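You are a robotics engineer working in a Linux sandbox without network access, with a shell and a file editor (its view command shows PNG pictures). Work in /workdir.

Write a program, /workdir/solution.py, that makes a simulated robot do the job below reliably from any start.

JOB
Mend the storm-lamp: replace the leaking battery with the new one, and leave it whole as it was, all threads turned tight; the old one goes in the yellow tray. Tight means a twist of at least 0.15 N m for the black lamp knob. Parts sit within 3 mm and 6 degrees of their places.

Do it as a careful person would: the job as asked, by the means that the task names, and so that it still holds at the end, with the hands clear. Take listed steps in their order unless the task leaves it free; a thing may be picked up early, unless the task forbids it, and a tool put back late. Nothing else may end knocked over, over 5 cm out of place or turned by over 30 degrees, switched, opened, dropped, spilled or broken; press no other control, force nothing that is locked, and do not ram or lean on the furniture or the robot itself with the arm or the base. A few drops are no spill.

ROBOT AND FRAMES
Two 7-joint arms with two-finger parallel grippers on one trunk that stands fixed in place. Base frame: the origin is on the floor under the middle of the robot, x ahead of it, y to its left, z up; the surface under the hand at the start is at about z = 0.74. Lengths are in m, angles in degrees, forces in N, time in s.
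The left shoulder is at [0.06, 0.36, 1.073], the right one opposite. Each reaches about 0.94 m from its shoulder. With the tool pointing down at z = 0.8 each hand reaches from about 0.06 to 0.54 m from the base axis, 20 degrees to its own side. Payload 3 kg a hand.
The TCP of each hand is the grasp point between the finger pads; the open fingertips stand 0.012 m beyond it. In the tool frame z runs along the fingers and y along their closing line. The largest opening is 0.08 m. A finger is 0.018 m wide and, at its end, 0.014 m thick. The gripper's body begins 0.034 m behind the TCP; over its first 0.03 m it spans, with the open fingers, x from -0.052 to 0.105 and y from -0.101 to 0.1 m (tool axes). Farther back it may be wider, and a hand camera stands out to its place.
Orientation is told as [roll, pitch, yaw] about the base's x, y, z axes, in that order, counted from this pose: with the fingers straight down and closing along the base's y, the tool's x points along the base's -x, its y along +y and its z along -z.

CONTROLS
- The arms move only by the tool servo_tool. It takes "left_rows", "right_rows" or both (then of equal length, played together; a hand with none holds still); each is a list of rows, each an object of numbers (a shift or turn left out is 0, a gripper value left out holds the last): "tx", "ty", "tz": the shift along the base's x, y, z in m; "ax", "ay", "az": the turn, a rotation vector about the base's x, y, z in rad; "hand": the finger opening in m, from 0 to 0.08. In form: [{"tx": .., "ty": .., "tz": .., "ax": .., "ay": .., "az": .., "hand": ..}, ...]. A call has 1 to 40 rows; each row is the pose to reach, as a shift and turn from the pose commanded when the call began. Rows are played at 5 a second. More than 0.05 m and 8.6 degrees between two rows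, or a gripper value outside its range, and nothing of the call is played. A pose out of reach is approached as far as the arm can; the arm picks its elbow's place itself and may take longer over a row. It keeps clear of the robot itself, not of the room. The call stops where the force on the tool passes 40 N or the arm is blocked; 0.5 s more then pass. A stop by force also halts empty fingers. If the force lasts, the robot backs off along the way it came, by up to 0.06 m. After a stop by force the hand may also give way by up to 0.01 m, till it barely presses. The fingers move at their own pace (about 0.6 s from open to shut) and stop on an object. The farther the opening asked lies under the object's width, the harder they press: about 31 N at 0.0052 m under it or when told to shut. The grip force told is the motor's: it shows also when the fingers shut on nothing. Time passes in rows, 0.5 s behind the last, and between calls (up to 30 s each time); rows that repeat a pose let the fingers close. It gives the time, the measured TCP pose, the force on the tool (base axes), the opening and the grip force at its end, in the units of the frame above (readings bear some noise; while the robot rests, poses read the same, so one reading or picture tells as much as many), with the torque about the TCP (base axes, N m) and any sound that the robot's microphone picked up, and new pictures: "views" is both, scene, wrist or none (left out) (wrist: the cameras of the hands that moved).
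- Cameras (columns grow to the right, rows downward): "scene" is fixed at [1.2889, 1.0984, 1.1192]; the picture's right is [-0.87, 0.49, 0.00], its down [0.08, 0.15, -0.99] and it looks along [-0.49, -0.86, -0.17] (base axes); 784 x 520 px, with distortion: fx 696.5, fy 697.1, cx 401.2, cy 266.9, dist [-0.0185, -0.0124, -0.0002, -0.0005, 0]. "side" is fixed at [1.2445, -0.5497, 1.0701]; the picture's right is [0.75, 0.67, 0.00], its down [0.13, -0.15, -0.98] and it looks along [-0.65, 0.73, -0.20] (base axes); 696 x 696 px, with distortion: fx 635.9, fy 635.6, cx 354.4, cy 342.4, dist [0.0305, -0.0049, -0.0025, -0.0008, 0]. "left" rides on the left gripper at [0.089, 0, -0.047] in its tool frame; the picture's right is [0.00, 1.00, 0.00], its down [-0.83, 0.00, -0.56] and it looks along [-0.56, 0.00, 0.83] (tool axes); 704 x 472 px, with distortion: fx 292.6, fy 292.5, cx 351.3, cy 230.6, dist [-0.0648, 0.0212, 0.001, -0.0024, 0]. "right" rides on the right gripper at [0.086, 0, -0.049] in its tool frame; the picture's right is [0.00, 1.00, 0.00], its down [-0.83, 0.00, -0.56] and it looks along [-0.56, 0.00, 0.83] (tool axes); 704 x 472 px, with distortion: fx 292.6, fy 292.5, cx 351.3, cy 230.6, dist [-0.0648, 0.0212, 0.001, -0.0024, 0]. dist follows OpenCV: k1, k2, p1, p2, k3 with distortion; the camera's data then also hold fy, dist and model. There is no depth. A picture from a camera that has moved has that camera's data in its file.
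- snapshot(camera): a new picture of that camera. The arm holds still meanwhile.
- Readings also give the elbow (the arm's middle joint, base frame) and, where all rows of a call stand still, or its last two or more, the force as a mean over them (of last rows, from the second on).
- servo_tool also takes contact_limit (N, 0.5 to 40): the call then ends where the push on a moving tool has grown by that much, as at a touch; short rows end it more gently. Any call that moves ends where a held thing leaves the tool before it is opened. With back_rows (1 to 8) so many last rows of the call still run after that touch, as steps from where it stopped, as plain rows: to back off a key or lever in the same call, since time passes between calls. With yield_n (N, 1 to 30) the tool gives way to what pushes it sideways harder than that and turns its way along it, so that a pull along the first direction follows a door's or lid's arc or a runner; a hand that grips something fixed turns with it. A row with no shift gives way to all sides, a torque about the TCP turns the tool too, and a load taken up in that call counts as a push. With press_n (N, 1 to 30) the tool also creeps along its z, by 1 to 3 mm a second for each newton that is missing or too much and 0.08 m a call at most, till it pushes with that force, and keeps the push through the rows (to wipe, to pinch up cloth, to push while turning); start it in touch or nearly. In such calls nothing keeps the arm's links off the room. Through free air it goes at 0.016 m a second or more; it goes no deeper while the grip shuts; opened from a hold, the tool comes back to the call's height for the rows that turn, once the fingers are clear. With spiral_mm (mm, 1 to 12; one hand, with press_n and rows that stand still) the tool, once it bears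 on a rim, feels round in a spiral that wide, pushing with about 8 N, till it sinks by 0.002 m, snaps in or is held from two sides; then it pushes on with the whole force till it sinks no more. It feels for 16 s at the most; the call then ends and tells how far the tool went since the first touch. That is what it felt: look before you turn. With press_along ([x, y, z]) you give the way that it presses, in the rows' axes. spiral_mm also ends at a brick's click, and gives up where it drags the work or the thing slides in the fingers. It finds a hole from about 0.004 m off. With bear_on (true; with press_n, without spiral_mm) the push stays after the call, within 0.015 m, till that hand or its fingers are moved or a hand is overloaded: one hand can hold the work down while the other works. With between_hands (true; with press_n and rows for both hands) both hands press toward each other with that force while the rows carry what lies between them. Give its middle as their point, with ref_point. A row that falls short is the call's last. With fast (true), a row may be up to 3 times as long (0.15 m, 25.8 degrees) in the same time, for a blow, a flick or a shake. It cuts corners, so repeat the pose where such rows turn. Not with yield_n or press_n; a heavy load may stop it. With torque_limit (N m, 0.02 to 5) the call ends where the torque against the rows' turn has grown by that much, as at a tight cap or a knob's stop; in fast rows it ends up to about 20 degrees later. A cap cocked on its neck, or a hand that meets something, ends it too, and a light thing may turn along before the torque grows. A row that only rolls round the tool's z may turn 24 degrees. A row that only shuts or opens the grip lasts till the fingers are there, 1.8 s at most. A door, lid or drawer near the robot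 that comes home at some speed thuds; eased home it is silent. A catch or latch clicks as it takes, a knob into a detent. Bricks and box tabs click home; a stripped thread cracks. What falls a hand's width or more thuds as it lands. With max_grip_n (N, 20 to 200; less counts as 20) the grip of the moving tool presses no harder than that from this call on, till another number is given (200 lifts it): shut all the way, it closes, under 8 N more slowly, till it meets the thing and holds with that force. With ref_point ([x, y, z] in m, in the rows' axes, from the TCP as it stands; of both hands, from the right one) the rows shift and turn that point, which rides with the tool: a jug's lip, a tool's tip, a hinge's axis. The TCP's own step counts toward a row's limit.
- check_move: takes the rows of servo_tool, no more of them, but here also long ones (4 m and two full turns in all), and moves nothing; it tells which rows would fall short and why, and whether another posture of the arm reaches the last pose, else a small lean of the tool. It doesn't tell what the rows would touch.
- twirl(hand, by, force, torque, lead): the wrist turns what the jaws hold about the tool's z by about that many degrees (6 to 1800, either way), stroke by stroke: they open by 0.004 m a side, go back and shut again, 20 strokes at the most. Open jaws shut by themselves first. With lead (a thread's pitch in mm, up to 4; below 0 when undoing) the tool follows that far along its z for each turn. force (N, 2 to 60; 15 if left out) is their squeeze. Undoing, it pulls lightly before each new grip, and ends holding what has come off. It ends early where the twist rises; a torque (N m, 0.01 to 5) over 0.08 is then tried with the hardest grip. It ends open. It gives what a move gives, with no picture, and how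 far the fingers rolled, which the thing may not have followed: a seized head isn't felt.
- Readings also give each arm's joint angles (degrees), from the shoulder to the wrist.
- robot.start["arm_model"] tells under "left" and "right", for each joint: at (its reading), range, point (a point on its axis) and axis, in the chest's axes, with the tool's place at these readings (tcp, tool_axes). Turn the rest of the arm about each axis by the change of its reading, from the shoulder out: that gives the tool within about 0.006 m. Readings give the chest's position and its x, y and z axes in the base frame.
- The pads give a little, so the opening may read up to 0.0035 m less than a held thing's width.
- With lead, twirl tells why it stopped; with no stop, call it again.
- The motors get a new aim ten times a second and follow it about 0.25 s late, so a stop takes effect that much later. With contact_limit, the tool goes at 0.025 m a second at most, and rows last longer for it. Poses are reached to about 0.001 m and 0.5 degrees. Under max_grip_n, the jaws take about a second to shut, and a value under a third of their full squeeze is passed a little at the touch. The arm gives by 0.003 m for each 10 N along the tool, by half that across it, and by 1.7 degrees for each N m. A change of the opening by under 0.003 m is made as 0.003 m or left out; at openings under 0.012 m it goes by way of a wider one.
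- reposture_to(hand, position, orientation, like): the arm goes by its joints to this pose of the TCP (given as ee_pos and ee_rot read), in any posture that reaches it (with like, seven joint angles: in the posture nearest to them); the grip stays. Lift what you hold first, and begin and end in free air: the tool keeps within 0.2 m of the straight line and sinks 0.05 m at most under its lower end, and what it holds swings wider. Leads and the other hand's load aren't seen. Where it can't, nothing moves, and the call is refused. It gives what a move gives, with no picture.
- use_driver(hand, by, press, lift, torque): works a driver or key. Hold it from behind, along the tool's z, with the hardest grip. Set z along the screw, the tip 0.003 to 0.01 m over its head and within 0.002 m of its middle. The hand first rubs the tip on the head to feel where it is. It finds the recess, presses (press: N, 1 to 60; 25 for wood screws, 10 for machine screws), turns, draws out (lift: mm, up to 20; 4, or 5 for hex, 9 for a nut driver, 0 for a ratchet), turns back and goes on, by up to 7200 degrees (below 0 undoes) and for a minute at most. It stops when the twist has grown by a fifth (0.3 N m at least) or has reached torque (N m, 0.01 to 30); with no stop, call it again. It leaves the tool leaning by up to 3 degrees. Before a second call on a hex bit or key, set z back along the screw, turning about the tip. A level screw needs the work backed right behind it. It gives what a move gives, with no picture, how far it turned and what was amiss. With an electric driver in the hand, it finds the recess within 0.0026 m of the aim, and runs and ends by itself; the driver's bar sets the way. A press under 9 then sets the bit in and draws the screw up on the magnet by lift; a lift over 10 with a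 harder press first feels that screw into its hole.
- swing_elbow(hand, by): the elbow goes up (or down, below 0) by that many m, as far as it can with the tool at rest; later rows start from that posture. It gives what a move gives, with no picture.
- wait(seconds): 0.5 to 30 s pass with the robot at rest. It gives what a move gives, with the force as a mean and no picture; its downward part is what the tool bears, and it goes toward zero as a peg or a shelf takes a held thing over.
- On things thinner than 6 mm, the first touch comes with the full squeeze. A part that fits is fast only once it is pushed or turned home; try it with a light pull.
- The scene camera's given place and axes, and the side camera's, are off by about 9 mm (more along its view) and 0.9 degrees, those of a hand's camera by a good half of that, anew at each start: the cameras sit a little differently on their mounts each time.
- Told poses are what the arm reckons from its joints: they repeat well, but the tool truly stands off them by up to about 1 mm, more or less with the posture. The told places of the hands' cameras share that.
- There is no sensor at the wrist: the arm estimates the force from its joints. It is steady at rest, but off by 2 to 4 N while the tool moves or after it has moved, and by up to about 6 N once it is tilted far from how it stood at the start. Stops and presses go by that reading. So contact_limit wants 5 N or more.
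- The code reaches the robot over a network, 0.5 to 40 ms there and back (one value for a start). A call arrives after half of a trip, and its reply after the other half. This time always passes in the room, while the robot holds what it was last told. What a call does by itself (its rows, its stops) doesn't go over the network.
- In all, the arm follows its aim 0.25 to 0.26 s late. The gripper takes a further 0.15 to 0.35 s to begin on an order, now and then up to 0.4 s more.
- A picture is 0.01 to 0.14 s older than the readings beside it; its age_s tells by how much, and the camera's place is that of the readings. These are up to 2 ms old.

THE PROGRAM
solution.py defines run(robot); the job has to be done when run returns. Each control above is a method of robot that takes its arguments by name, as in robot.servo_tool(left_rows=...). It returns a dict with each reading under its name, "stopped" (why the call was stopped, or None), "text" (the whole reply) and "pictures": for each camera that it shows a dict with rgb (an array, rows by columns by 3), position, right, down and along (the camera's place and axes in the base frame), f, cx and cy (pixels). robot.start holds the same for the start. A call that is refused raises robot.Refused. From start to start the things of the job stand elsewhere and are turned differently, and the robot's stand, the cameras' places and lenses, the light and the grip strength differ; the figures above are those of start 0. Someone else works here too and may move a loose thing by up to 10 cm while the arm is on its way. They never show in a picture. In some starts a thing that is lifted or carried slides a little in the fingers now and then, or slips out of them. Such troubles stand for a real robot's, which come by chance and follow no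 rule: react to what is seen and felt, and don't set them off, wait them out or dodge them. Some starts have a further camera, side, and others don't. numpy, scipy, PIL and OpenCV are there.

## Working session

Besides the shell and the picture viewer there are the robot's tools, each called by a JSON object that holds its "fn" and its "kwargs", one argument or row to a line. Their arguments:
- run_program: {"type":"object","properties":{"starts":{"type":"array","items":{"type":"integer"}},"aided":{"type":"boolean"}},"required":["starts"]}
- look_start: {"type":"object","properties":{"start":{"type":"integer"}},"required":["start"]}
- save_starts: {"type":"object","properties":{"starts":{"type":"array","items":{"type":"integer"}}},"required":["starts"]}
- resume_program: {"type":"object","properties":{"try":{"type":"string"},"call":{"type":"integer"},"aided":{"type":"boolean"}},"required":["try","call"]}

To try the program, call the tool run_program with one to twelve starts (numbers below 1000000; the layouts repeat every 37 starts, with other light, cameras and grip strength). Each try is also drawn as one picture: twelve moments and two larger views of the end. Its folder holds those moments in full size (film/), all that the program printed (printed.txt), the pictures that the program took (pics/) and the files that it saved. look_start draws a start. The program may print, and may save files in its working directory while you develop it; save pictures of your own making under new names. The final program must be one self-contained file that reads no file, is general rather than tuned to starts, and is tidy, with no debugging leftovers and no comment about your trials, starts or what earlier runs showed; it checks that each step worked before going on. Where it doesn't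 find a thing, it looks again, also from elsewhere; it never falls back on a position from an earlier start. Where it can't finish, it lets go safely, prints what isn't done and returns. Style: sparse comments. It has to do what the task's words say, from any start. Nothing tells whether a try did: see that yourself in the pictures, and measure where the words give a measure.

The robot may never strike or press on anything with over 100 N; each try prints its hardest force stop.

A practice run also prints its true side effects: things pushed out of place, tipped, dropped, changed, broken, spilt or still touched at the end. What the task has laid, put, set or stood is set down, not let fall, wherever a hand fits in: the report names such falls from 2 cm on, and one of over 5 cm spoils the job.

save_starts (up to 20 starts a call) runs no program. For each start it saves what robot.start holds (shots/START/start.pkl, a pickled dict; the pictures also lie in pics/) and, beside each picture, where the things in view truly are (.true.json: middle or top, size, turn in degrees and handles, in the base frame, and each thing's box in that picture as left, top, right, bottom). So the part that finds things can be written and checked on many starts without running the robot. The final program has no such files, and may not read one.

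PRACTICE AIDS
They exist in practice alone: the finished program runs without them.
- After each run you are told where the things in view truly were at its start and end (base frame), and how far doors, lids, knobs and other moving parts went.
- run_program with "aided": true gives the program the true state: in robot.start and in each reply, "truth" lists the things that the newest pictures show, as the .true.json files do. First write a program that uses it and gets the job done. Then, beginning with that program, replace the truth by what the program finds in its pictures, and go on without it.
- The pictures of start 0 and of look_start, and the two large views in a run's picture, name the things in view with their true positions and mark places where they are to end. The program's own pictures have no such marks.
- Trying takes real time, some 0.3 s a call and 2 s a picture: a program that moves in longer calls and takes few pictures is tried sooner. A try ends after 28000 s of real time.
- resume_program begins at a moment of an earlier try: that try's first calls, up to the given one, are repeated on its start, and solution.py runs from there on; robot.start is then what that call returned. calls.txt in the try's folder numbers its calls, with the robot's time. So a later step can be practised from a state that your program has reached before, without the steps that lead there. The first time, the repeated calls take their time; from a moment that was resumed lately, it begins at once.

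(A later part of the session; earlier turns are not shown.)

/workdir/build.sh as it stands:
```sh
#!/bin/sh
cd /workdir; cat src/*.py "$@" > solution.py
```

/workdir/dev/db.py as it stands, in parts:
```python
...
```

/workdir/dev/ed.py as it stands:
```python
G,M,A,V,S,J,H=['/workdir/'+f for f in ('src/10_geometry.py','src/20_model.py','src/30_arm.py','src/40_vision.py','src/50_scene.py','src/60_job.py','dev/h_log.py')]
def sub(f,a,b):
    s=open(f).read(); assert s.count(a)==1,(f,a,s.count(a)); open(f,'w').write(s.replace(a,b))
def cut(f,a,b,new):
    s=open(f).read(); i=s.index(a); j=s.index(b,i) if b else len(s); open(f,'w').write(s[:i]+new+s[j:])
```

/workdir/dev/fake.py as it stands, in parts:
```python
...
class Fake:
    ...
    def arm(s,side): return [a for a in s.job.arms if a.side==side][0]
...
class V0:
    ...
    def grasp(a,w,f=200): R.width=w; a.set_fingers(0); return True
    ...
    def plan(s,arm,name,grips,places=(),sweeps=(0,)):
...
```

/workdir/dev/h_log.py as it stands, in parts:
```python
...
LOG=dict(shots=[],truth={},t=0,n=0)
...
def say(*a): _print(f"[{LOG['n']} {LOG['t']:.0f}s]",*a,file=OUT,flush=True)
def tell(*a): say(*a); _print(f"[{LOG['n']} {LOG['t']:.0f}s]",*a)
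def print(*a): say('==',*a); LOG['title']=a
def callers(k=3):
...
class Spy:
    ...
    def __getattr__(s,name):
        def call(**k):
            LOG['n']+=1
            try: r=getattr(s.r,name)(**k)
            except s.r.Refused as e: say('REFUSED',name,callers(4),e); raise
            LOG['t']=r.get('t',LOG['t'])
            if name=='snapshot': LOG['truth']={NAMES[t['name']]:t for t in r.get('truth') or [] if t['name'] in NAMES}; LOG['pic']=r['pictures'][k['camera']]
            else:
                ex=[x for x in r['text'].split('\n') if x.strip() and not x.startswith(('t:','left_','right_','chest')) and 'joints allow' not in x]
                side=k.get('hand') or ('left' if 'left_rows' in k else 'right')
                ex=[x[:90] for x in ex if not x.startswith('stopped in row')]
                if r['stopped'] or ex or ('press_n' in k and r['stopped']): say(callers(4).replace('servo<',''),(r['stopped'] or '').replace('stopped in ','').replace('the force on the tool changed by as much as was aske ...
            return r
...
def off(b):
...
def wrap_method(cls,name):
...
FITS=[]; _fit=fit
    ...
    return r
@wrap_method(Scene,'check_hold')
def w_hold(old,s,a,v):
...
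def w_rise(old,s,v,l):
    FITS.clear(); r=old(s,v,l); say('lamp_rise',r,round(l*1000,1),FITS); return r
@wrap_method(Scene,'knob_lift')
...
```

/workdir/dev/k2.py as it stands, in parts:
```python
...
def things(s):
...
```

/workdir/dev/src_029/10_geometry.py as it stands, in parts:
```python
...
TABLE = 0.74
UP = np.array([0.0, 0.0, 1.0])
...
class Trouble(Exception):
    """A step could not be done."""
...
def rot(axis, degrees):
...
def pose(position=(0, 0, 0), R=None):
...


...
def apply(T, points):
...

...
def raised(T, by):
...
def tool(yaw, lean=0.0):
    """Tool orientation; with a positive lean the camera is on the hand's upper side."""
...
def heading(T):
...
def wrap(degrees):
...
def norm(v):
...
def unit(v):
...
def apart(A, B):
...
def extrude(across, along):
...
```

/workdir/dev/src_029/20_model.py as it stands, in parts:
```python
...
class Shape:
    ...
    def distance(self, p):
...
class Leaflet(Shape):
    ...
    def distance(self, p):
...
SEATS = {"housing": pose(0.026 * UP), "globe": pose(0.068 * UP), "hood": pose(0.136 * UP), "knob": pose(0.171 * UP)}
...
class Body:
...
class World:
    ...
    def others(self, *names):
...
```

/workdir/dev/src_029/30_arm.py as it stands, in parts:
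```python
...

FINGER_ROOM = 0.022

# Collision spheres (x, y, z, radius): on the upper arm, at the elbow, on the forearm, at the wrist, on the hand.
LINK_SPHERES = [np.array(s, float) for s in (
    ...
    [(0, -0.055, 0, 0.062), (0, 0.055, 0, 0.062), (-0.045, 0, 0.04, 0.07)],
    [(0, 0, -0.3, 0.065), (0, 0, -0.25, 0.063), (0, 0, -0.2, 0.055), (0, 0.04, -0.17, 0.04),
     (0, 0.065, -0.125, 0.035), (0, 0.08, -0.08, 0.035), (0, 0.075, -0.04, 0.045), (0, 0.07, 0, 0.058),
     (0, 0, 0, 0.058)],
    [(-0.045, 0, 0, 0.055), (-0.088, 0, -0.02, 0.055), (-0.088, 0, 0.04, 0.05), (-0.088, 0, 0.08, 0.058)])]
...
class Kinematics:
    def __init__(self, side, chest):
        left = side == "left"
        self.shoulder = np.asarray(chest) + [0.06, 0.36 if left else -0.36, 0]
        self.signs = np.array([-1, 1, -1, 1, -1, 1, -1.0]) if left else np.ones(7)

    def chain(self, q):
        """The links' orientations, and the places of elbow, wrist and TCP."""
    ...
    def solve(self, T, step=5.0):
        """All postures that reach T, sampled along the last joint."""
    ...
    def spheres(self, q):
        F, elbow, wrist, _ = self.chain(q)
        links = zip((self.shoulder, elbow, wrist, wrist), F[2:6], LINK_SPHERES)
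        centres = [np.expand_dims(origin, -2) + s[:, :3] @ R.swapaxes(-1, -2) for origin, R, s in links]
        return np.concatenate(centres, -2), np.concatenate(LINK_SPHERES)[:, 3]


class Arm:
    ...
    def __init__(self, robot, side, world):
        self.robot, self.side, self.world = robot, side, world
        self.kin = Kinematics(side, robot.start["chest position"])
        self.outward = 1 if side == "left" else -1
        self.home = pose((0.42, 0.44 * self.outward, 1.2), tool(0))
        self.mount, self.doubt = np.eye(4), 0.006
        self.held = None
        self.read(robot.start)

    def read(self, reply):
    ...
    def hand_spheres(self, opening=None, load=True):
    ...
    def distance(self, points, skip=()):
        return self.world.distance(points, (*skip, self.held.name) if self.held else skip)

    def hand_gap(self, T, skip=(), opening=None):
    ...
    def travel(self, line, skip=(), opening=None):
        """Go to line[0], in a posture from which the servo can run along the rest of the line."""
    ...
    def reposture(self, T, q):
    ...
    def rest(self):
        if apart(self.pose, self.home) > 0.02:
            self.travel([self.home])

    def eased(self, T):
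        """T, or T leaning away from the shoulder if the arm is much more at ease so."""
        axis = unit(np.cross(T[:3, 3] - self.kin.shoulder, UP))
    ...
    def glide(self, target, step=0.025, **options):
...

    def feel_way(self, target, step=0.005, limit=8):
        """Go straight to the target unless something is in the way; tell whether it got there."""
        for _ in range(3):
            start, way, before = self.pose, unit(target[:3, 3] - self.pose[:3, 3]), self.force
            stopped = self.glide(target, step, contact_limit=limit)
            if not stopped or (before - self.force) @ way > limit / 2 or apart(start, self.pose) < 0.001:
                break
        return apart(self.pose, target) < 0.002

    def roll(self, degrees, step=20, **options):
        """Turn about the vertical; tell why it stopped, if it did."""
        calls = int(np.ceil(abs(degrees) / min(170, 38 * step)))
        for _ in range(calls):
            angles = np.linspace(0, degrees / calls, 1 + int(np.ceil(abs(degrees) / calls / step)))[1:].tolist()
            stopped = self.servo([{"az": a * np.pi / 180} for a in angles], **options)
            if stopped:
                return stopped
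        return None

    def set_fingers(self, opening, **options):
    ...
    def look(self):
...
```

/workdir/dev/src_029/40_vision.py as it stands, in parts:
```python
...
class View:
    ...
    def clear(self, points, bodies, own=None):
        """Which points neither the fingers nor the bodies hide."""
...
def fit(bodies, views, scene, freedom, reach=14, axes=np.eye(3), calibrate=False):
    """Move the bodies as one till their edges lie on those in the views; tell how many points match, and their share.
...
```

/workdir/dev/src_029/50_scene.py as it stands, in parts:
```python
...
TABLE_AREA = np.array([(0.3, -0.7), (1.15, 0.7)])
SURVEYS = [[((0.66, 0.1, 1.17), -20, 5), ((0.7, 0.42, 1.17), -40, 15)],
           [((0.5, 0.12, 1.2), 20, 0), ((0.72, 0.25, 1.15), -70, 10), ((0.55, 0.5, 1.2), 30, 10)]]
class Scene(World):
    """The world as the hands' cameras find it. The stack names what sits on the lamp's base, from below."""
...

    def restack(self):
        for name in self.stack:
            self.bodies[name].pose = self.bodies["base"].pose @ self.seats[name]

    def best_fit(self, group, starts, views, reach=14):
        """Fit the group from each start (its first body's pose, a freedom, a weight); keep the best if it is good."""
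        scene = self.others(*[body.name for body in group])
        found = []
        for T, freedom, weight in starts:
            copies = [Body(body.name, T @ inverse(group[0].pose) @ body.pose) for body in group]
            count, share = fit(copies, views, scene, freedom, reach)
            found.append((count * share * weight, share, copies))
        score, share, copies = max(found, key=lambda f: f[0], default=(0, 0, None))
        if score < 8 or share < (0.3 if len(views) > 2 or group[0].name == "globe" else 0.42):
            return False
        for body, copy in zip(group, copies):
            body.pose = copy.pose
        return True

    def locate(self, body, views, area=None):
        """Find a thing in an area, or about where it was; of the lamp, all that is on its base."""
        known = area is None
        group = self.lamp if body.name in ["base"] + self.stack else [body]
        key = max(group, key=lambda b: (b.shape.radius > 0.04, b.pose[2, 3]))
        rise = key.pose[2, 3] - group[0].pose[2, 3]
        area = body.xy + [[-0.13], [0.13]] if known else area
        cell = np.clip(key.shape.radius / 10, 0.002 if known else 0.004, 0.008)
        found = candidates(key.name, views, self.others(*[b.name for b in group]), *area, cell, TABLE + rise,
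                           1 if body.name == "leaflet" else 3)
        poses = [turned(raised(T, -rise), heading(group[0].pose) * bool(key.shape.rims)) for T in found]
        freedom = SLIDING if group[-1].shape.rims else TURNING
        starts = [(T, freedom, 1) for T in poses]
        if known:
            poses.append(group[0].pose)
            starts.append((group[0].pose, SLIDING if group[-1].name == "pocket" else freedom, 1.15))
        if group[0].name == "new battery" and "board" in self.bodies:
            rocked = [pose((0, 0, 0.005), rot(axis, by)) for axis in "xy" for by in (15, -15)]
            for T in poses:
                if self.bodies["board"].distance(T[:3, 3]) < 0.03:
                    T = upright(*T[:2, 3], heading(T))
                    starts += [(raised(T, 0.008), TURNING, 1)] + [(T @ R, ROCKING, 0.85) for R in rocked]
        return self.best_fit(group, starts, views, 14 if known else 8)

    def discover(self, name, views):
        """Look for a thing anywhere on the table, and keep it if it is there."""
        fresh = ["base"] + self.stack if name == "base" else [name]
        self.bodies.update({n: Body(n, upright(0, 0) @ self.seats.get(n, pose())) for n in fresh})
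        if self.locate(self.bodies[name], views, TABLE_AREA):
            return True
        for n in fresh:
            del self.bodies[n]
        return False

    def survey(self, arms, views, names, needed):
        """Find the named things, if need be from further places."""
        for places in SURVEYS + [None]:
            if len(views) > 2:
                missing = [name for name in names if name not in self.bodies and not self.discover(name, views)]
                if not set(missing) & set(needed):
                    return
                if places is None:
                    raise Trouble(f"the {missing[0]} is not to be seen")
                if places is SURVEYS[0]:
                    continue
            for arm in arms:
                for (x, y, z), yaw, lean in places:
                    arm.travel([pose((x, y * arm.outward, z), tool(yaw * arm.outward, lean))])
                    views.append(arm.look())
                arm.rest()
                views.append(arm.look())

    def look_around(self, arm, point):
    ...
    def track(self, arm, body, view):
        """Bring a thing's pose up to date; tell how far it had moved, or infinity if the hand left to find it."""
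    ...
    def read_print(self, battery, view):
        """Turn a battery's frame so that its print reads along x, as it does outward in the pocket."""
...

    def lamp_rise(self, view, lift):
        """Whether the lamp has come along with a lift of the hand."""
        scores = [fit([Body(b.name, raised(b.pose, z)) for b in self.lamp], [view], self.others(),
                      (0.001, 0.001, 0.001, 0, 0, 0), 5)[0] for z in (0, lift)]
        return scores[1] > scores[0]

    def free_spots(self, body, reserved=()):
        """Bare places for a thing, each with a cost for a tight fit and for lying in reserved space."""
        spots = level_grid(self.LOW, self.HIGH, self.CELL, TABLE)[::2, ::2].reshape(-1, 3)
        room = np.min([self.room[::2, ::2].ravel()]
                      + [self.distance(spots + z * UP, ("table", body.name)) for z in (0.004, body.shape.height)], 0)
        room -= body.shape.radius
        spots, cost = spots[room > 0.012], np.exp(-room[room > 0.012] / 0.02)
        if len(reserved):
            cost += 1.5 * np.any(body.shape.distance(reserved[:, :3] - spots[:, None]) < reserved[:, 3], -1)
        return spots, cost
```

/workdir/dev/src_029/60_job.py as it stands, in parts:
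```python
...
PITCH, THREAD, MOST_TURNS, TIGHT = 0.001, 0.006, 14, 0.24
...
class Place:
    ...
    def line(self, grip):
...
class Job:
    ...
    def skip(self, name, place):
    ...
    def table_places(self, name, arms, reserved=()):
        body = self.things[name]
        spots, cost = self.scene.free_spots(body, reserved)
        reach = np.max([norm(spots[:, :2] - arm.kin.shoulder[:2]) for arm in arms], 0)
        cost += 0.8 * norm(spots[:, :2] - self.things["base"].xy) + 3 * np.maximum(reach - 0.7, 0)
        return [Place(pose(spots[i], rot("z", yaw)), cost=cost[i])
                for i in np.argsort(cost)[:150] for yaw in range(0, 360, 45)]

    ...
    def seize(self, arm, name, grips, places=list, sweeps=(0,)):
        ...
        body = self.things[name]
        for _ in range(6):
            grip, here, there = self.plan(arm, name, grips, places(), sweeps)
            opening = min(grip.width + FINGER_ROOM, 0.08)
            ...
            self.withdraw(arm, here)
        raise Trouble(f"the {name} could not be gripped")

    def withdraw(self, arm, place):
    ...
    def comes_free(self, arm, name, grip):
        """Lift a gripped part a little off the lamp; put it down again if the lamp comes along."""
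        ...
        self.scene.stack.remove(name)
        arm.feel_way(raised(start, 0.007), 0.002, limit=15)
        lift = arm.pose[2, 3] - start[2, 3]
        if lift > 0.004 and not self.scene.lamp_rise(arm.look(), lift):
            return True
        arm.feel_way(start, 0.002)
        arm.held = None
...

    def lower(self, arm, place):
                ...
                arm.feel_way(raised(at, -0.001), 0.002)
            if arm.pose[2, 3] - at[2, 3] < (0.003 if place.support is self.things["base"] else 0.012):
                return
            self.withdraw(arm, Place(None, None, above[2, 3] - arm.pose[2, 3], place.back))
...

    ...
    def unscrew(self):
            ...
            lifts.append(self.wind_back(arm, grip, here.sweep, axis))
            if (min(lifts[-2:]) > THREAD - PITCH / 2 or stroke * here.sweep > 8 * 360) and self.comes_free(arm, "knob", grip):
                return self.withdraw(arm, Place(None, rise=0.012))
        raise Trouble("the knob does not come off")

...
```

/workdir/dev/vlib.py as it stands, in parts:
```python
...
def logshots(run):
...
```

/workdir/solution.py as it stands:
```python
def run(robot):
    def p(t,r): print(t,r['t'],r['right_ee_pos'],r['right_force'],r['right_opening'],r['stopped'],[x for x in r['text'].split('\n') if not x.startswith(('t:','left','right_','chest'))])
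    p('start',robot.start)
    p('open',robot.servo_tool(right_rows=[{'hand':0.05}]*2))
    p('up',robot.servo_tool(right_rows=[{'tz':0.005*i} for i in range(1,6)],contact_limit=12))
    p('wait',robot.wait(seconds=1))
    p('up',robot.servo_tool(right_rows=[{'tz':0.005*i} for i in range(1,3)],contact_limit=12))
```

```bash
cd /workdir/dev; cat > e.py <<'E'
from ed import *
# mirrored links, hull-like forearm
sub(A,'''(0, 0, -0.2, 0.055), (0, 0.04, -0.17, 0.04),
     (0, 0.065, -0.125, 0.035), (0, 0.08, -0.08, 0.035), (0, 0.075, -0.04, 0.045), (0, 0.07, 0, 0.058),
     (0, 0, 0, 0.058)],''','''(0, 0, -0.2, 0.056), (0, 0.03, -0.15, 0.054),
     (0, 0.055, -0.1, 0.054), (0, 0.07, -0.05, 0.056), (0, 0.073, 0, 0.06), (0, 0, 0, 0.058)],''')
sub(A,'''        self.signs = np.array([-1, 1, -1, 1, -1, 1, -1.0]) if left else np.ones(7)
''','''        self.signs = np.array([-1, 1, -1, 1, -1, 1, -1.0]) if left else np.ones(7)
        self.mirror = np.array([1, -1 if left else 1, 1])
''')
sub(A,"+ s[:, :3] @ R.swapaxes(-1, -2) for","+ (s[:, :3] * self.mirror) @ R.swapaxes(-1, -2) for")
sub(A,'''        self.mount, self.doubt''','''        self.ease = min(self.kin.solve(self.home), key=lambda q: abs(q[2]) + abs(q[4]))
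        self.mount, self.doubt''')
sub(A,'''        return self.world.distance(points, (*skip, self.held.name) if self.held else skip)
''','''        """Distance to the things, and to the room that the other arm takes up at rest."""
        x, y, z = np.moveaxis(points, -1, 0)
        other = extrude(0.24 + self.outward * y, np.minimum(x - 0.19, np.maximum(x - 0.52, 1.15 - z)))
        return np.minimum(other, self.world.distance(points, (*skip, self.held.name) if self.held else skip))
''')
sub(A,'''            self.travel([self.home])
''','''            self.travel([self.home])
        if np.abs(self.q - self.ease).max() > 20:
            self.reposture(self.home, self.ease)
''')
cut(A,'    def feel_way(','    def roll(','''    def feel_way(self, target, step=0.005, limit=8):
        """Go straight to the target unless something is in the way; tell whether it got there."""
        for _ in range(3):
            start, way, before = self.pose, unit(target[:3, 3] - self.pose[:3, 3]), self.force
            stopped = self.glide(target, step, contact_limit=limit)
            self.touching = bool(stopped) and (before - self.force) @ way > limit / 2
            if self.touching or apart(self.pose, target) < 0.002 or apart(start, self.pose) < 0.001:
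                break
        return apart(self.pose, target) < 0.002

''')
sub(A,"        self.held = None\n        self.read(robot.start)","        self.held, self.touching = None, False\n        self.read(robot.start)")
# scene
sub(S,'''    def restack(self):''','''    def group(self, body):
        """The thing with all that moves along with it."""
        return self.lamp if body.name in ["base"] + self.stack else [body]

    def restack(self):''')
sub(S,'''        group = self.lamp if body.name in ["base"] + self.stack else [body]
        key''','''        group = self.group(body)
        key''')
sub(S,'''    def discover(self''','''    def confirm(self, body, view):
        """Whether a thing still stands where it was last seen."""
        group = self.group(body)
        return self.best_fit(group, [(group[0].pose, (0.001, 0.001, 0, 0, 0, 0), 1)], [view], 8)

    def discover(self''')
cut(S,'    def lamp_rise(','    def free_spots(','''    def lamp_rise(self, view, lift):
        """How far the lamp has come along with a lift of the hand."""
        found = []
        for z in (0, lift):
            copies = [Body(body.name, raised(body.pose, z)) for body in self.lamp]
            found.append((fit(copies, [view], self.others(), (0.001, 0.001, 0.003, 0, 0, 0), 6), copies[0].pose[2, 3]))
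        return max(found)[1] - TABLE

''')
# job
cut(J,"        for _ in range(6):\n            grip, here, there = self.plan","        raise Trouble(f\"the {name} could not be gripped\")",'''        for attempt in range(6):
            grip, here, there = self.plan(arm, name, grips, places(), sweeps)
            opening = min(grip.width + FINGER_ROOM, 0.08)
            arm.set_fingers(opening)
            arm.travel(here.line(grip.pose), self.skip(name, here), opening)
            before, view = body.pose, arm.look()
            moved = self.scene.track(arm, body, view)
            if name == "new battery":
                self.scene.read_print(body, view)
            if moved > 0.015 or abs(wrap(heading(body.pose) - heading(before))) > 10:
                continue
            _, above, at = here.line(grip.pose)[:3]
            arm.glide(above)
            if arm.feel_way(at) and (self.scene.confirm(body, arm.look()) or attempt and moved < 0.002):
                arm.feel_way(here.pose @ grip.pose)
                if arm.grasp(grip.width, grip.force):
                    return grip, here, there
                arm.set_fingers(opening)
            self.withdraw(arm, here)
''')
sub(J,'''        arm.feel_way(raised(start, 0.007), 0.002, limit=15)
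        lift = arm.pose[2, 3] - start[2, 3]
        if lift > 0.004 and not self.scene.lamp_rise(arm.look(), lift):
            return True
''','''        if arm.feel_way(raised(start, 0.008), 0.002, limit=15) and self.scene.lamp_rise(arm.look(), 0.007) < 0.003:
            return True
''')
sub(J,'''            if arm.pose[2, 3] - at[2, 3] < (0.003 if place.support is self.things["base"] else 0.012):
''','''            if arm.pose[2, 3] - at[2, 3] < (0.008 if arm.touching and place.support is not self.things["base"] else 0.003):
''')
sub(J,'''            if (min(lifts[-2:]) > THREAD - PITCH / 2 or stroke * here.sweep > 8 * 360) and self.comes_free(arm, "knob", grip):
''','''            turns = (stroke + 1) * here.sweep / 360
            if (turns > 6.3 and min(lifts[-2:]) > THREAD - PITCH / 2 or turns > 9) and self.comes_free(arm, "knob", grip):
''')
sub(J,"+ 3 * np.maximum(reach - 0.7, 0)","+ 3 * np.maximum(reach - 0.7, 0)\n        cost += 3 * np.maximum(0.5 - spots[:, 0], 0)")
sub(H,"say('lamp_rise',r,round(l*1000,1),FITS)","say('lamp_rise %.1f'%(r*1000),FITS)")
sub(H,"@wrap_method(Scene,'check_hold')","""@wrap_method(Scene,'confirm')
def w_confirm(old,s,b,v):
    FITS.clear(); T=b.pose; r=old(s,b,v); say('#%d'%(len(LOG['shots'])-1),'confirm',r,f'moved {apart(T,b.pose)*1000:.1f}',off(b),FITS); return r
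@wrap_method(Scene,'check_hold')""")
sub(H,"'joints allow' not in x]","'joints allow' not in x and not x.startswith('stops so far')]")
sub(H,"ex=[x[:90] for","ex=[x[-110:] for")
sub(H,"'o',r[side+'_opening'])","'o',r[side+'_opening'],r[side+'_joint angles'] if ex else '')\n                if any('lean' in x for x in ex): tell('LEANT',ex[0])")
sub(H,"            LOG['n']+=1\n            try: r=getattr(s.r,name)(**k)\n            except s.r.Refused as e: say('REFUSED',name,callers(4),e); raise\n","            try: r=getattr(s.r,name)(**k)\n            except s.r.Refused as e: say('REFUSED',name,callers(4),e); raise\n            LOG['n']+=1\n")
E
python e.py; cat fake.py; cat > t1.py <<'E'
from vlib import *
import glob
for run in sorted(os.path.basename(os.path.dirname(f)) for f in glob.glob('/workdir/runs/029_*/log.pkl')):
    g=logshots(run); out=[]
    for i,sh in enumerate(g.d):
        if sh['tag'].startswith('seize') and i and g.d[i-1]['tag'].startswith('seize') and g.d[i-1]['n']>=sh['n']-4 and sh['T'][2,3]<g.d[i-1]['T'][2,3]-0.01 and not sh['held']:
            v=g(i); s=Scene(); s.bodies=v.bodies; s.stack=sh['stack']
            n=min((b for b in s.bodies.values() if b.name not in('leaflet','tray','board','pocket')),key=lambda b:norm(apply(b.pose,b.shape.height*UP)-sh['T'][:3,3])).name
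            b=s.bodies[n]; grp=s.group(b); c=[Body(x.name,x.pose) for x in grp]; r=fit(c,[v],s.others(*[x.name for x in grp]),(0.001,0.001,0,0,0,0),8)
            out.append('%s %.2f %.1f'%(n[:4],r[1],apart(c[0].pose,grp[0].pose)*1000))
    print(run,out)
E
python t1.py
```

```text
"""Planning-only dry run: kinematic robot, vision replaced by truth."""
from vlib import *
import traceback
START=pickle.load(open('/workdir/shots/0/start.pkl','rb'))
class Refused(Exception): pass
class Fake:
    Refused=Refused
    def __init__(s,n):
        s.start=pickle.load(open(f'/workdir/shots/{n%37}/start.pkl','rb')); s.st=dict(s.start); s.st['stopped']=None; s.calls=0; s.job=None; s.mingap=1; s.tight=0; s.warn=[]
    def arm(s,side): return [a for a in s.job.arms if a.side==side][0]
    def set(s,side,T,q):
        s.st[side+'_ee_pos']=T[:3,3].tolist(); s.st[side+'_ee_rot']=Rotation.from_matrix(T[:3,:3]@DOWN).as_euler('xyz',degrees=True).tolist(); s.st[side+'_joint angles']=q.tolist()
    def reposture_to(s,hand,position,orientation,like):
        s.calls+=1; s.set(hand,pose(position,Rotation.from_euler('xyz',orientation,degrees=True).as_matrix()@DOWN),np.array(like)); s.st['stopped']=None; return dict(s.st)
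    def servo_tool(s,**k):
        s.calls+=1; side='left' if 'left_rows' in k else 'right'; a=s.arm(side); T0=a.pose; q=a.q[None]; s.st['stopped']=None
        for r in k[side+'_rows']:
            T=pose(T0[:3,3]+[r.get(x,0) for x in('tx','ty','tz')],rotmat([r.get(x,0) for x in('ax','ay','az')])@T0[:3,:3]); q,ok=a.kin.follow(q,T)
            if not ok[0] or a.kin.slack(q[0])<0: s.warn.append(('reach',round(float(a.kin.slack(q[0]))),sys._getframe(3).f_code.co_name)); break
            s.set(side,T,q[0])
            if 'hand' in r: s.st[side+'_opening']=r['hand'] or s.width
        s.st[side+'_wrist_torque']=[0,0,.3*(k.get('press_n')==20)]
        return dict(s.st)
class V0:
    def __init__(s,*a): s.arm=a[-1]
def dry(n,verbose=False):
    G=vars(sys.modules["vlib"]); th=layout(n); R=Fake(n); job=Job(R); R.job=job; sc=job.scene
    G['View']=V0; Arm.look=lambda a:V0(a); G['fit']=lambda *a,**k:(100,1)
    def grasp(a,w,f=200): R.width=w; a.set_fingers(0); return True
    Arm.grasp=grasp
    inv={v:k for k,v in NAMES.items()}
    def discover(s,name,views):
        t=th.get(inv[name]) or (dict(centre=th['scrap']['top'],yaw=th['scrap']['yaw']) if name=='tray' else None)
        if t is None: return False
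        s.bodies[name]=Body(name,upright(*t['centre'][:2],t['yaw']*(name!='base'),t['centre'][2]-.017 if name=='new battery' else TABLE))
        if name=='base':
            for k in s.stack: s.bodies[k]=Body(k,pose())
            s.restack()
        return True
    Scene.discover=discover; Scene.locate=lambda *a,**k:True; Scene.check_hold=lambda *a:None; Scene.lamp_rise=lambda *a:False; Scene.read_print=lambda *a:None
    lifts=iter([.002,.004,.006,.006,.003,.001]+[0]*50)
    def kl(s,v):
        l=next(lifts); s.seats['knob']=raised(SEATS['knob'],l); s.restack(); return l
    Scene.knob_lift=kl
    def fp(s,view):
        seat=turned(pose(),th['storm lamp base']['yaw'])@POCKET; s.seats.update(dict.fromkeys(('pocket','old battery','new battery'),seat)); s.bodies.update({n:Body(n,pose()) for n in('pocket','old battery')}); s.stack+=['pocket','old battery']; s.restack(); return True
    Scene.find_pocket=fp
    def mt(w,views):
        g=level_grid(w.LOW,w.HIGH,w.CELL,TABLE); A=th['storm lamp base']['centre'][1]>-0.03
        bare=(g[...,0]>.4)&(g[...,1]>(-.40 if A else -.58))&(g[...,1]<(.68 if A else .5)); bare&=np.min([b.distance(g+.003*UP) for b in w.bodies.values()],0)>.012
        t=th.get('small orange t-shirt',dict(centre=[2,2])); d=norm(g[...,:2]-t['centre'][:2]); bare&=d>.115
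        w.room=(ndimage.distance_transform_edt(bare)-.5)*w.CELL; w.heaps=(ndimage.distance_transform_edt(~np.stack([(d/.1)**2+(z/.135)**2<1 for z in np.arange(30)*.01],-1))-1)*.01 if d.min()<.1 else None; w.floor=TABLE
    G['map_table']=mt
    log=[]; plan0=Job.plan
    def plan(s,arm,name,grips,places=(),sweeps=(0,)):
        g,h,t=plan0(s,arm,name,grips,places,sweeps); c=lambda p:round(float(s.effort(arm,name,p,g)-p.cost),2)
        log.append(f"{name[:3]}{'*' if arm is not s.near else ''}{round(h.sweep) or ''}:{c(h)}"+(f">{c(t)}{'+' if t.cost>.95 else ''}" if t else '')); return g,h,t
    job.plan=plan.__get__(job); t0=time.time(); res='ok'; times=[]
    try:
        for title,step in job.steps():
            t1=time.time(); step(); times.append(round(time.time()-t1))
        for a in job.arms: a.rest()
    except Trouble as e:
        res=f'FAIL {title}: {e}'
        if verbose: traceback.print_exc()
    print(n,res,R.calls,'calls',round(time.time()-t0),'s',times,R.warn,'\n     ',' '.join(log),flush=True); return job
if __name__=='__main__':
    for n in sys.argv[1:]: dry(int(n),len(sys.argv)==2)
029_start38 ['base 0.78 0.1']
029_start39 ['base 0.74 0.2', 'hood 0.83 0.6', 'glob 0.70 0.4', 'hous 0.89 0.3', 'base 0.77 0.3']
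029_start40 ['base 0.78 0.3', 'hood 0.79 0.2', 'glob 0.65 0.5', 'hous 0.85 0.4', 'old  0.55 0.2']
029_start41 ['base 0.74 0.3', 'hood 0.74 0.2', 'glob 0.72 0.6', 'hous 0.91 0.3', 'old  0.64 0.2', 'old  0.66 2.6', 'new  0.41 2.7', 'new  0.28 0.4', 'new  0.42 0.5', 'new  0.23 0.2', 'new  0.39 0.1', 'new  0.39 0.3']
029_start42 ['base 0.69 0.1', 'hood 0.69 0.6', 'glob 0.67 0.8', 'hous 0.76 0.9', 'base 0.69 0.1', 'old  0.60 0.6', 'old  0.57 1.7', 'new  0.46 0.2', 'new  0.74 0.4', 'base 0.66 0.4', 'hous 0.83 0.1', 'glob 0.46 0.3']
029_start47 ['base 0.77 0.4', 'hood 0.74 0.0', 'glob 0.63 0.3', 'hous 0.88 0.9', 'base 0.76 0.3', 'old  0.39 3.0', 'old  0.47 1.9', 'old  0.79 0.3', 'new  0.55 0.2', 'new  0.47 0.4', 'base 0.69 0.3', 'hous 0.82 0.1', 'glob 0.36 0.5', 'hood 0.92 0.6', 'knob 0.60 0.2']
```

```bash
cd /workdir/dev; cat > e.py <<'E'
from ed import *
sub(S,"def best_fit(self, group, starts, views, reach=14):","def best_fit(self, group, starts, views, reach, least=0.42):")
sub(S,'''share < (0.3 if len(views) > 2 or group[0].name == "globe" else 0.42):''',"share < least:")
sub(S,'''        return self.best_fit(group, starts, views, 14 if known else 8)''','''        faint = len(views) > 2 or group[0].name == "globe"
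        return self.best_fit(group, starts, views, 14 if known else 8, 0.3 if faint else 0.42)''')
sub(S,"0, 0, 0, 0), 1)], [view], 8)","0, 0, 0, 0), 1)], [view], 8, 0.28)")
sub('/workdir/dev/fake.py',"Scene.lamp_rise=lambda *a:False;","Scene.lamp_rise=lambda *a:0; Scene.confirm=lambda *a:True;")
sub('/workdir/dev/fake.py',"lifts=iter([.002,.004,.006,.006,.003,.001]+[0]*50)","lifts=iter([.002,.004]+[.006]*50)")
sub('/workdir/dev/fake.py',"l=next(lifts);","l=next(lifts) if 'pocket' not in s.stack else max(s.seats['knob'][2,3]-SEATS['knob'][2,3]-.003,0);")
E
python e.py; (python fake.py $(seq 0 2 36) > f0.txt 2>&1 &); timeout 570 python fake.py $(seq 1 2 35) > f1.txt 2>&1; sleep 5; cat f0.txt f1.txt | cut -c1-260
```

```text
0 ok 335 calls 13 s [2, 1, 0, 1, 0, 1, 1, 2, 2, 1, 1, 1, 1] [] 
      kno270:0.4 kno270:0.4 hoo:0.03>0.01 glo:0.09>0.02 hou:0.19>0.01 bas40:0.21 old:0.1>0.39 old*:0.14>0.42 new:0.46>0.26 new:0.39>0.1 bas-40:0.21 hou:0.03>0.23 glo:0.04>0.1 hoo:0.02>0.03 kno:0.08>0.09
2 ok 346 calls 19 s [2, 1, 0, 0, 1, 1, 1, 4, 4, 1, 1, 1, 2] [] 
      kno270:0.63 kno270:0.63 hoo:0.06>0.04 glo:0.14>0.04 hou:0.25>0.0 bas40:0.44 old:0.23>0.13 old*:0.1>0.55 new:0.13>0.27 new:0.13>0.23 bas-40:0.44 hou:0.03>0.33 glo:0.04>0.15 hoo:0.03>0.31 kno:0.11>0.33
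4 ok 305 calls 9 s [1, 1, 0, 1, 0, 0, 0, 2, 2, 0, 0, 1, 1] [] 
      kno270:0.39 kno270:0.39 hoo:0.01>0.09 glo:0.08>0.06 hou:0.18>0.09 old:0.09>0.15 old*:0.13>0.47 new:0.08>0.14 new:0.15>0.09 hou:0.1>0.18 glo:0.03>0.09 hoo:0.04>0.01 kno:0.08>0.12
6 FAIL putting the new battery in: the left arm finds no clear way to [0.73 0.21 0.89] 226 calls 13 s [2, 1, 0, 1, 1, 0, 0, 3] [] 
      kno270:0.4 kno270:0.4 hoo:0.03>0.13 glo:0.09>0.01 hou:0.19>0.1 old:0.09>0.13 old*:0.22>0.52 new:0.31>0.4 new:0.32>0.09
8 ok 306 calls 16 s [3, 1, 0, 1, 0, 1, 0, 3, 4, 1, 1, 1, 1] [] 
      kno270:0.39 kno270:0.39 hoo:0.01>0.03 glo:0.08>0.05 hou:0.18>0.03 old:0.24>0.17 old*:0.37>0.66 new:0.28>0.16 new:0.17>0.24 hou:0.03>0.21 glo:0.05>0.08 hoo:0.02>0.01 kno:0.07>0.1
10 ok 336 calls 10 s [1, 1, 0, 1, 0, 1, 1, 2, 2, 1, 1, 1, 1] [] 
      kno270:0.4 kno270:0.4 hoo:0.03>0.01 glo:0.09>0.01 hou:0.19>0.02 bas-40:0.22 old:0.1>0.14 old*:0.07>0.44 new:0.63>0.06 new:0.14>0.1 bas40:0.22 hou:0.03>0.23 glo:0.03>0.09 hoo:0.02>0.05 kno:0.03>0.11
12 ok 343 calls 17 s [2, 1, 0, 1, 1, 1, 0, 2, 3, 2, 1, 1, 1] [] 
      kno270:0.53 kno270:0.53 hoo:0.16>0.01 glo:0.11>0.01 hou:0.22>0.05 bas80:0.35 old:0.13>0.15 old*:0.15>0.51 new:0.38>0.15 new:0.15>0.13 bas-80:0.35 hou:0.04>0.24 glo:0.03>0.12 hoo:0.02>0.16 kno:0.11>0.23
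14 ok 342 calls 14 s [2, 1, 0, 0, 0, 1, 1, 2, 3, 1, 1, 1, 1] [] 
      kno270:0.47 kno270:0.47 hoo:0.1>0.09 glo:0.11>0.14 hou:0.21>0.03 bas100:0.28 old:0.12>0.16 old*:0.12>0.52 new:0.27>0.31 new:0.24>0.24 new:0.16>0.12 bas-100:0.28 hou:0.03>0.21 glo:0.08>0.2 hoo:0.09>0.1 kno:0.09>0.16
16 ok 340 calls 14 s [2, 1, 0, 1, 0, 1, 1, 2, 3, 1, 0, 1, 1] [] 
      kno270:0.45 kno270:0.45 hoo:0.08>0.12 glo:0.12>0.08 hou:0.23>0.0 bas70:0.27 old:0.16>0.06 old*:0.08>0.45 new:0.24>0.2 new:0.06>0.16 bas-70:0.27 hou:0.03>0.23 glo:0.08>0.12 hoo:0.07>0.12 kno:0.15>0.15
18 ok 329 calls 10 s [1, 1, 0, 1, 0, 1, 1, 2, 1, 1, 0, 1, 1] [] 
      kno270:0.39 kno270:0.39 hoo:0.01>0.02 glo:0.08>0.01 hou:0.18>0.01 bas30:0.21 old:0.07>0.18 old*:0.04>0.44 new:0.5>0.03 new:0.18>0.07 bas-30:0.21 hou:0.03>0.18 glo:0.03>0.1 hoo:0.02>0.01 kno:0.03>0.08
20 ok 305 calls 10 s [1, 1, 0, 1, 1, 1, 0, 2, 2, 0, 0, 1, 1] [] 
      kno270:0.39 kno270:0.39 hoo:0.02>0.01 glo:0.08>0.01 hou:0.18>0.08 old:0.07>0.24 old*:0.11>0.51 new:0.31>0.18 new:0.6>0.07 hou:0.07>0.18 glo:0.03>0.1 hoo:0.02>0.02 kno:0.04>0.17
22 ok 311 calls 11 s [1, 1, 0, 1, 1, 1, 0, 2, 2, 0, 1, 1, 1] [] 
      kno270:0.39 kno270:0.39 hoo:0.01>0.03 glo:0.08>0.03 hou:0.18>0.0 old:0.15>0.4 old*:0.09>0.47 new:0.3>0.25 new:0.4>0.15 hou:0.03>0.19 glo:0.04>0.08 hoo:0.03>0.01 kno:0.04>0.09
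24 ok 329 calls 9 s [1, 1, 0, 1, 0, 1, 1, 1, 1, 1, 1, 1, 1] [] 
      kno270:0.41 kno270:0.41 hoo:0.04>0.01 glo:0.09>0.0 hou:0.19>0.02 bas-80:0.22 old:0.1>0.22 old*:0.07>0.4 new:0.39>0.11 new:0.22>0.1 bas80:0.22 hou:0.03>0.26 glo:0.03>0.12 hoo:0.02>0.04 kno:0.03>0.13
26 ok 311 calls 13 s [2, 1, 0, 0, 0, 1, 0, 2, 2, 1, 1, 1, 1] [] 
      kno270:0.48 kno270:0.48 hoo:0.11>0.06 glo:0.12>0.06 hou:0.22>0.08 old:0.12>0.23 old*:0.05>0.54 new:0.54>0.4 new:0.54>0.12 hou:0.03>0.25 glo:0.06>0.12 hoo:0.03>0.12 kno:0.05>0.18
28 ok 311 calls 9 s [1, 1, 0, 1, 1, 1, 0, 2, 1, 1, 1, 1, 1] [] 
      kno270:0.39 kno270:0.39 hoo:0.02>0.01 glo:0.08>0.0 hou:0.18>0.02 old:0.15>0.14 old*:0.05>0.39 new:0.21>0.01 new:0.14>0.15 hou:0.03>0.22 glo:0.03>0.08 hoo:0.02>0.02 kno:0.04>0.08
30 ok 314 calls 9 s [1, 1, 0, 1, 0, 1, 0, 2, 1, 1, 0, 1, 1] [] 
      kno270:0.4 kno270:0.4 hoo:0.04>0.01 glo:0.09>0.02 hou:0.19>0.02 old:0.1>0.14 old*:0.04>0.53 new:0.09>0.06 new:0.14>0.1 hou:0.03>0.24 glo:0.03>0.18 hoo:0.02>0.07 kno:0.03>0.15
32 ok 316 calls 10 s [1, 1, 0, 1, 1, 1, 0, 2, 2, 0, 1, 1, 1] [] 
      kno270:0.39 kno270:0.39 hoo:0.01>0.01 glo:0.08>0.03 hou:0.18>0.0 old:0.12>0.28 old*:0.03>0.49 new:0.04>0.02 new:0.28>0.1 hou:0.03>0.19 glo:0.03>0.08 hoo:0.02>0.01 kno:0.06>0.16
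34 FAIL taking the housing off: the left arm finds no clear way to [ 0.48 -0.28  0.89] 142 calls 7 s [1, 1, 0, 1, 0] [] 
      kno270:0.49 kno270:0.49 hoo:0.12>0.11 glo:0.11>0.19 hou:0.21>0.37+
36 ok 307 calls 10 s [1, 1, 0, 1, 0, 1, 0, 2, 2, 1, 0, 1, 1] [] 
      kno270:0.39 kno270:0.39 hoo:0.02>0.02 glo:0.08>0.04 hou:0.18>0.0 old:0.12>0.18 old*:0.12>0.47 new:0.53>0.22 new:0.27>0.12 hou:0.03>0.18 glo:0.04>0.08 hoo:0.02>0.02 kno:0.04>0.16
1 ok 338 calls 14 s [2, 1, 0, 1, 1, 1, 1, 3, 3, 1, 0, 1, 1] [] 
      kno270:0.4 kno270:0.4 hoo:0.03>0.01 glo:0.09>0.04 hou:0.19>0.0 bas-80:0.21 old:0.17>0.41 old*:0.25>0.44 new:0.12>0.38 new:0.41>0.17 bas80:0.21 hou:0.03>0.23 glo:0.03>0.13 hoo:0.02>0.05 kno:0.06>0.09
3 FAIL putting the old battery in the tray: the left arm finds no clear way to [ 0.46 -0.28  0.83] 164 calls 8 s [1, 1, 0, 1, 1, 2, 0] [] 
      kno270:0.42 kno270:0.42 hoo:0.06>0.1 glo:0.11>0.12 hou:0.21>0.21 old:0.34>0.16
5 ok 332 calls 14 s [1, 1, 0, 3, 1, 1, 1, 1, 4, 0, 0, 1, 1] [] 
      kno270:0.42 kno270:0.42 hoo:0.06>0.32 glo:0.12>0.21 hou:0.21>0.9 bas10:0.24 old:0.16>0.12 old*:0.09>0.66 new:0.73>0.1 new:0.05>0.16 bas-10:0.24 hou:0.9>0.21 glo:0.17>0.12 hoo:0.32>0.06 kno:0.25>0.12
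7 ok 304 calls 9 s [1, 1, 0, 1, 1, 1, 0, 2, 1, 1, 0, 1, 1] [] 
      kno270:0.39 kno270:0.39 hoo:0.01>0.01 glo:0.08>0.03 hou:0.18>0.02 old:0.13>0.12 old*:0.05>0.47 new:0.16>0.01 new:0.12>0.13 hou:0.03>0.2 glo:0.04>0.08 hoo:0.02>0.01 kno:0.03>0.08
9 FAIL putting the old battery in the tray: the left arm finds no clear way to [ 0.48 -0.3   0.83] 178 calls 8 s [2, 1, 0, 1, 1, 0, 1] [] 
      kno270:0.39 kno270:0.39 hoo:0.02>0.03 glo:0.08>0.02 hou:0.18>0.07 bas30:0.21 old:0.07>0.19
11 FAIL putting the old battery in the tray: the left arm finds no clear way to [ 0.46 -0.28  0.83] 185 calls 14 s [2, 1, 0, 1, 1, 5, 0] [] 
      kno270:0.45 kno270:0.45 hoo:0.09>0.08 glo:0.13>0.12 hou:0.22>1.05+ bas70:0.27 old:0.14>0.16
13 ok 304 calls 13 s [1, 1, 0, 1, 1, 1, 0, 3, 3, 1, 1, 1, 1] [] 
      kno270:0.39 kno270:0.39 hoo:0.01>0.01 glo:0.08>0.08 hou:0.18>0.0 old:0.12>0.35 old*:0.07>0.45 new:0.5>0.29 new:0.35>0.12 hou:0.03>0.2 glo:0.04>0.13 hoo:0.02>0.01 kno:0.04>0.08
15 ok 334 calls 10 s [1, 1, 0, 1, 0, 1, 1, 2, 1, 1, 0, 1, 1] [] 
      kno270:0.4 kno270:0.4 hoo:0.03>0.01 glo:0.09>0.0 hou:0.19>0.01 bas-60:0.21 old:0.09>0.16 old*:0.05>0.41 new:0.16>0.1 new:0.16>0.09 bas60:0.21 hou:0.03>0.22 glo:0.03>0.09 hoo:0.02>0.04 kno:0.07>0.13
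17 ok 358 calls 17 s [2, 1, 0, 1, 0, 1, 1, 3, 5, 1, 0, 1, 1] [] 
      kno270:0.4 kno270:0.4 hoo:0.03>0.05 glo:0.09>0.01 hou:0.19>0.0 bas60:0.21 old:0.09>0.3 old*:0.07>0.49 new:0.58>0.44 new*:0.07>0.12 new:0.3>0.09 bas-60:0.21 hou:0.03>0.22 glo:0.03>0.11 hoo:0.02>0.03 kno:0.06>0.09
19 ok 315 calls 19 s [3, 1, 0, 1, 0, 2, 0, 2, 4, 1, 0, 1, 2] [] 
      kno270:0.59 kno270:0.59 hoo:0.25>0.13 glo:0.11>0.05 hou:0.22>0.04 old:0.29>0.32 old*:0.06>0.58 new:0.66>0.1 new:0.51>0.29 hou:0.05>0.22 glo:0.05>0.11 hoo:0.02>0.25 kno:0.09>0.29
21 ok 301 calls 11 s [1, 1, 0, 1, 0, 1, 1, 2, 2, 1, 0, 1, 1] [] 
      kno270:0.39 kno270:0.39 hoo:0.01>0.01 glo:0.08>0.01 hou:0.18>0.16 old:0.07>0.19 old*:0.1>0.53 new:0.57>0.19 new:0.19>0.07 hou:0.1>0.19 glo:0.03>0.17 hoo:0.02>0.01 kno:0.03>0.14
23 ok 312 calls 9 s [1, 1, 0, 1, 1, 1, 0, 2, 1, 1, 0, 1, 1] [] 
      kno270:0.39 kno270:0.39 hoo:0.01>0.01 glo:0.08>0.05 hou:0.18>0.01 old:0.26>0.09 old*:0.05>0.39 new:0.31>0.05 new:0.09>0.26 hou:0.03>0.18 glo:0.03>0.08 hoo:0.02>0.01 kno:0.04>0.1
25 ok 321 calls 22 s [3, 2, 0, 0, 0, 2, 0, 2, 3, 1, 2, 1, 4] [] 
      kno270:0.68 kno270:0.68 hoo:0.06>0.02 glo:0.12>0.06 hou:0.22>0.08 old:0.14>0.15 old*:0.15>0.49 new:0.1>0.16 new:0.15>0.14 hou:0.08>0.22 glo:0.04>0.17 hoo:0.02>0.41 kno:0.04>0.39
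27 ok 350 calls 15 s [2, 1, 0, 0, 1, 1, 1, 3, 4, 1, 0, 1, 1] [] 
      kno270:0.46 kno270:0.46 hoo:0.1>0.04 glo:0.12>0.0 hou:0.22>0.01 bas60:0.28 old:0.15>0.17 old*:0.12>0.72 new:0.18>0.31 new:0.17>0.15 bas-60:0.28 hou:0.03>0.22 glo:0.03>0.14 hoo:0.04>0.11 kno:0.08>0.16
29 ok 341 calls 11 s [1, 1, 0, 1, 1, 1, 1, 2, 2, 0, 0, 1, 1] [] 
      kno270:0.39 kno270:0.39 hoo:0.02>0.01 glo:0.08>0.02 hou:0.18>0.03 bas-40:0.21 old:0.09>0.22 old*:0.08>0.44 new:0.09>0.1 new:0.22>0.09 bas40:0.21 hou:0.03>0.18 glo:0.03>0.13 hoo:0.02>0.02 kno:0.03>0.08
31 ok 311 calls 10 s [1, 1, 0, 1, 0, 1, 0, 2, 2, 1, 0, 1, 1] [] 
      kno270:0.39 kno270:0.39 hoo:0.01>0.05 glo:0.08>0.02 hou:0.18>0.01 old:0.07>0.08 old*:0.03>0.47 new:0.18>0.01 new:0.08>0.07 hou:0.03>0.18 glo:0.03>0.08 hoo:0.06>0.01 kno:0.04>0.08
33 ok 315 calls 16 s [2, 1, 0, 1, 1, 2, 0, 2, 3, 2, 0, 1, 1] [] 
      kno270:0.39 kno270:0.39 hoo:0.02>0.04 glo:0.08>0.08 hou:0.18>0.23 old:0.24>0.2 old*:0.24>0.45 new:0.56>0.2 new:0.2>0.24 hou:0.23>0.18 glo:0.06>0.09 hoo:0.04>0.02 kno:0.1>0.08
35 ok 308 calls 8 s [1, 1, 0, 1, 0, 0, 0, 2, 1, 1, 0, 1, 1] [] 
      kno270:0.39 kno270:0.39 hoo:0.02>0.04 glo:0.08>0.01 hou:0.18>0.01 old:0.17>0.18 old*:0.04>0.46 new:0.04>0.04 new:0.18>0.17 hou:0.03>0.23 glo:0.03>0.14 hoo:0.04>0.02 kno:0.03>0.08
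```

```bash
cd /workdir/dev; cat > e.py <<'E'
from ed import *
sub(A,'''        self.home = pose((0.42, 0.44 * self.outward, 1.2), tool(0))
''','''        self.home = pose((self.kin.shoulder * [1, 1, 0] + rot("z", REST_ANGLE * self.outward) @ (0.35, 0, 1.22)), tool(0))
''')
sub(A,"FINGER_ROOM = 0.022\n","FINGER_ROOM = 0.022\nREST_ANGLE = 35\n")
sub(A,'''        x, y, z = np.moveaxis(points, -1, 0)
        other = extrude(0.24 + self.outward * y, np.minimum(x - 0.19, np.maximum(x - 0.52, 1.15 - z)))
''','''        out, aside, z = np.moveaxis((points * self.kin.mirror - self.kin.shoulder * [1, -1, 0] * self.kin.mirror)
                                    @ rot("z", REST_ANGLE), -1, 0)
        other = extrude(-aside - 0.13, np.minimum(out - 0.13, np.maximum(out - 0.47, 1.17 - z)))
''')
sub(S,"((0.7, 0.42, 1.17), -40, 15)],","((0.7, 0.42, 1.17), -40, 15), ((0.42, 0.44, 1.2), 0, 0)],")
sub(S,"                arm.rest()\n                views.append(arm.look())\n","                arm.rest()\n")
E
python e.py; cat > t1.py <<'E'
from fake import *
j=Job(Fake(0)); l,r=j.arms
for a,b in((l,r),(r,l)):
    c,rad=b.kin.spheres(b.ease); h=b.hand_spheres(.08); print(b.ease,b.home[:3,3]); a.world.floor=0
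    print((a.distance(c)+rad).round(3).max(),(a.distance(apply(b.home,h[:,:3]))+h[:,3]).round(3).max(), a.distance(np.array([.46,-.28*a.outward,1.25])))
E
python t1.py; python fake.py 3 6 9 11 34 | cut -c1-260
```

```text
[-30.71 -37.61  -3.07 131.86  -1.88  85.71 -33.  ] [ 0.35 -0.56  1.22]
-0.0 -0.037 0.16490538043990266
[-30.71 -37.61  -3.07 131.86  -1.88  85.71 -33.  ] [0.35 0.56 1.22]
-0.0 -0.037 0.16490538043990266
3 ok 326 calls 17 s [2, 1, 0, 1, 1, 3, 0, 2, 2, 3, 0, 1, 1] [] 
      kno270:0.42 kno270:0.42 hoo:0.06>0.1 glo:0.11>0.12 hou:0.21>0.21 old:0.34>0.16 old*:0.07>0.64 new:0.29>0.28 new:0.16>0.34 hou:0.21>0.21 glo:0.1>0.11 hoo:0.05>0.06 kno:0.11>0.11
6 ok 323 calls 14 s [2, 1, 0, 1, 1, 1, 0, 3, 3, 0, 0, 1, 0] [] 
      kno270:0.4 kno270:0.4 hoo:0.03>0.13 glo:0.09>0.01 hou:0.19>0.1 old:0.09>0.13 old*:0.22>0.52 new:0.31>0.4 new:0.32>0.09 hou:0.08>0.2 glo:0.03>0.12 hoo:0.13>0.05 kno:0.1>0.09
9 ok 339 calls 14 s [2, 1, 0, 1, 1, 0, 1, 3, 3, 1, 0, 1, 1] [] 
      kno270:0.39 kno270:0.39 hoo:0.02>0.03 glo:0.08>0.02 hou:0.18>0.07 bas30:0.21 old:0.07>0.19 old*:0.06>0.53 new:0.17>0.3 new:0.19>0.07 bas-30:0.21 hou:0.08>0.19 glo:0.04>0.09 hoo:0.02>0.02 kno:0.04>0.12
11 ok 367 calls 25 s [2, 1, 0, 1, 1, 5, 0, 3, 3, 5, 0, 1, 1] [] 
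      kno270:0.45 kno270:0.45 hoo:0.09>0.08 glo:0.13>0.12 hou:0.22>1.05+ bas70:0.27 old:0.14>0.16 old*:0.07>0.56 new:0.38>0.28 new:0.16>0.14 bas-70:0.27 hou:1.05>0.22 glo:0.12>0.16 hoo:0.02>0.09 kno:0.26>0.15
34 ok 321 calls 14 s [2, 1, 0, 1, 0, 2, 1, 2, 3, 1, 0, 1, 1] [] 
      kno270:0.49 kno270:0.49 hoo:0.12>0.11 glo:0.11>0.19 hou:0.21>0.25+ old:0.16>0.18 old*:0.12>0.69 new:0.48>0.19 new:0.18>0.16 hou:0.06>0.22 glo:0.19>0.11 hoo:0.11>0.12 kno:0.1>0.19
```

```bash
cd /workdir; ./build.sh dev/h_log.py; python -m pyflakes solution.py 2>/dev/null | head
```

```text
(no output)
```

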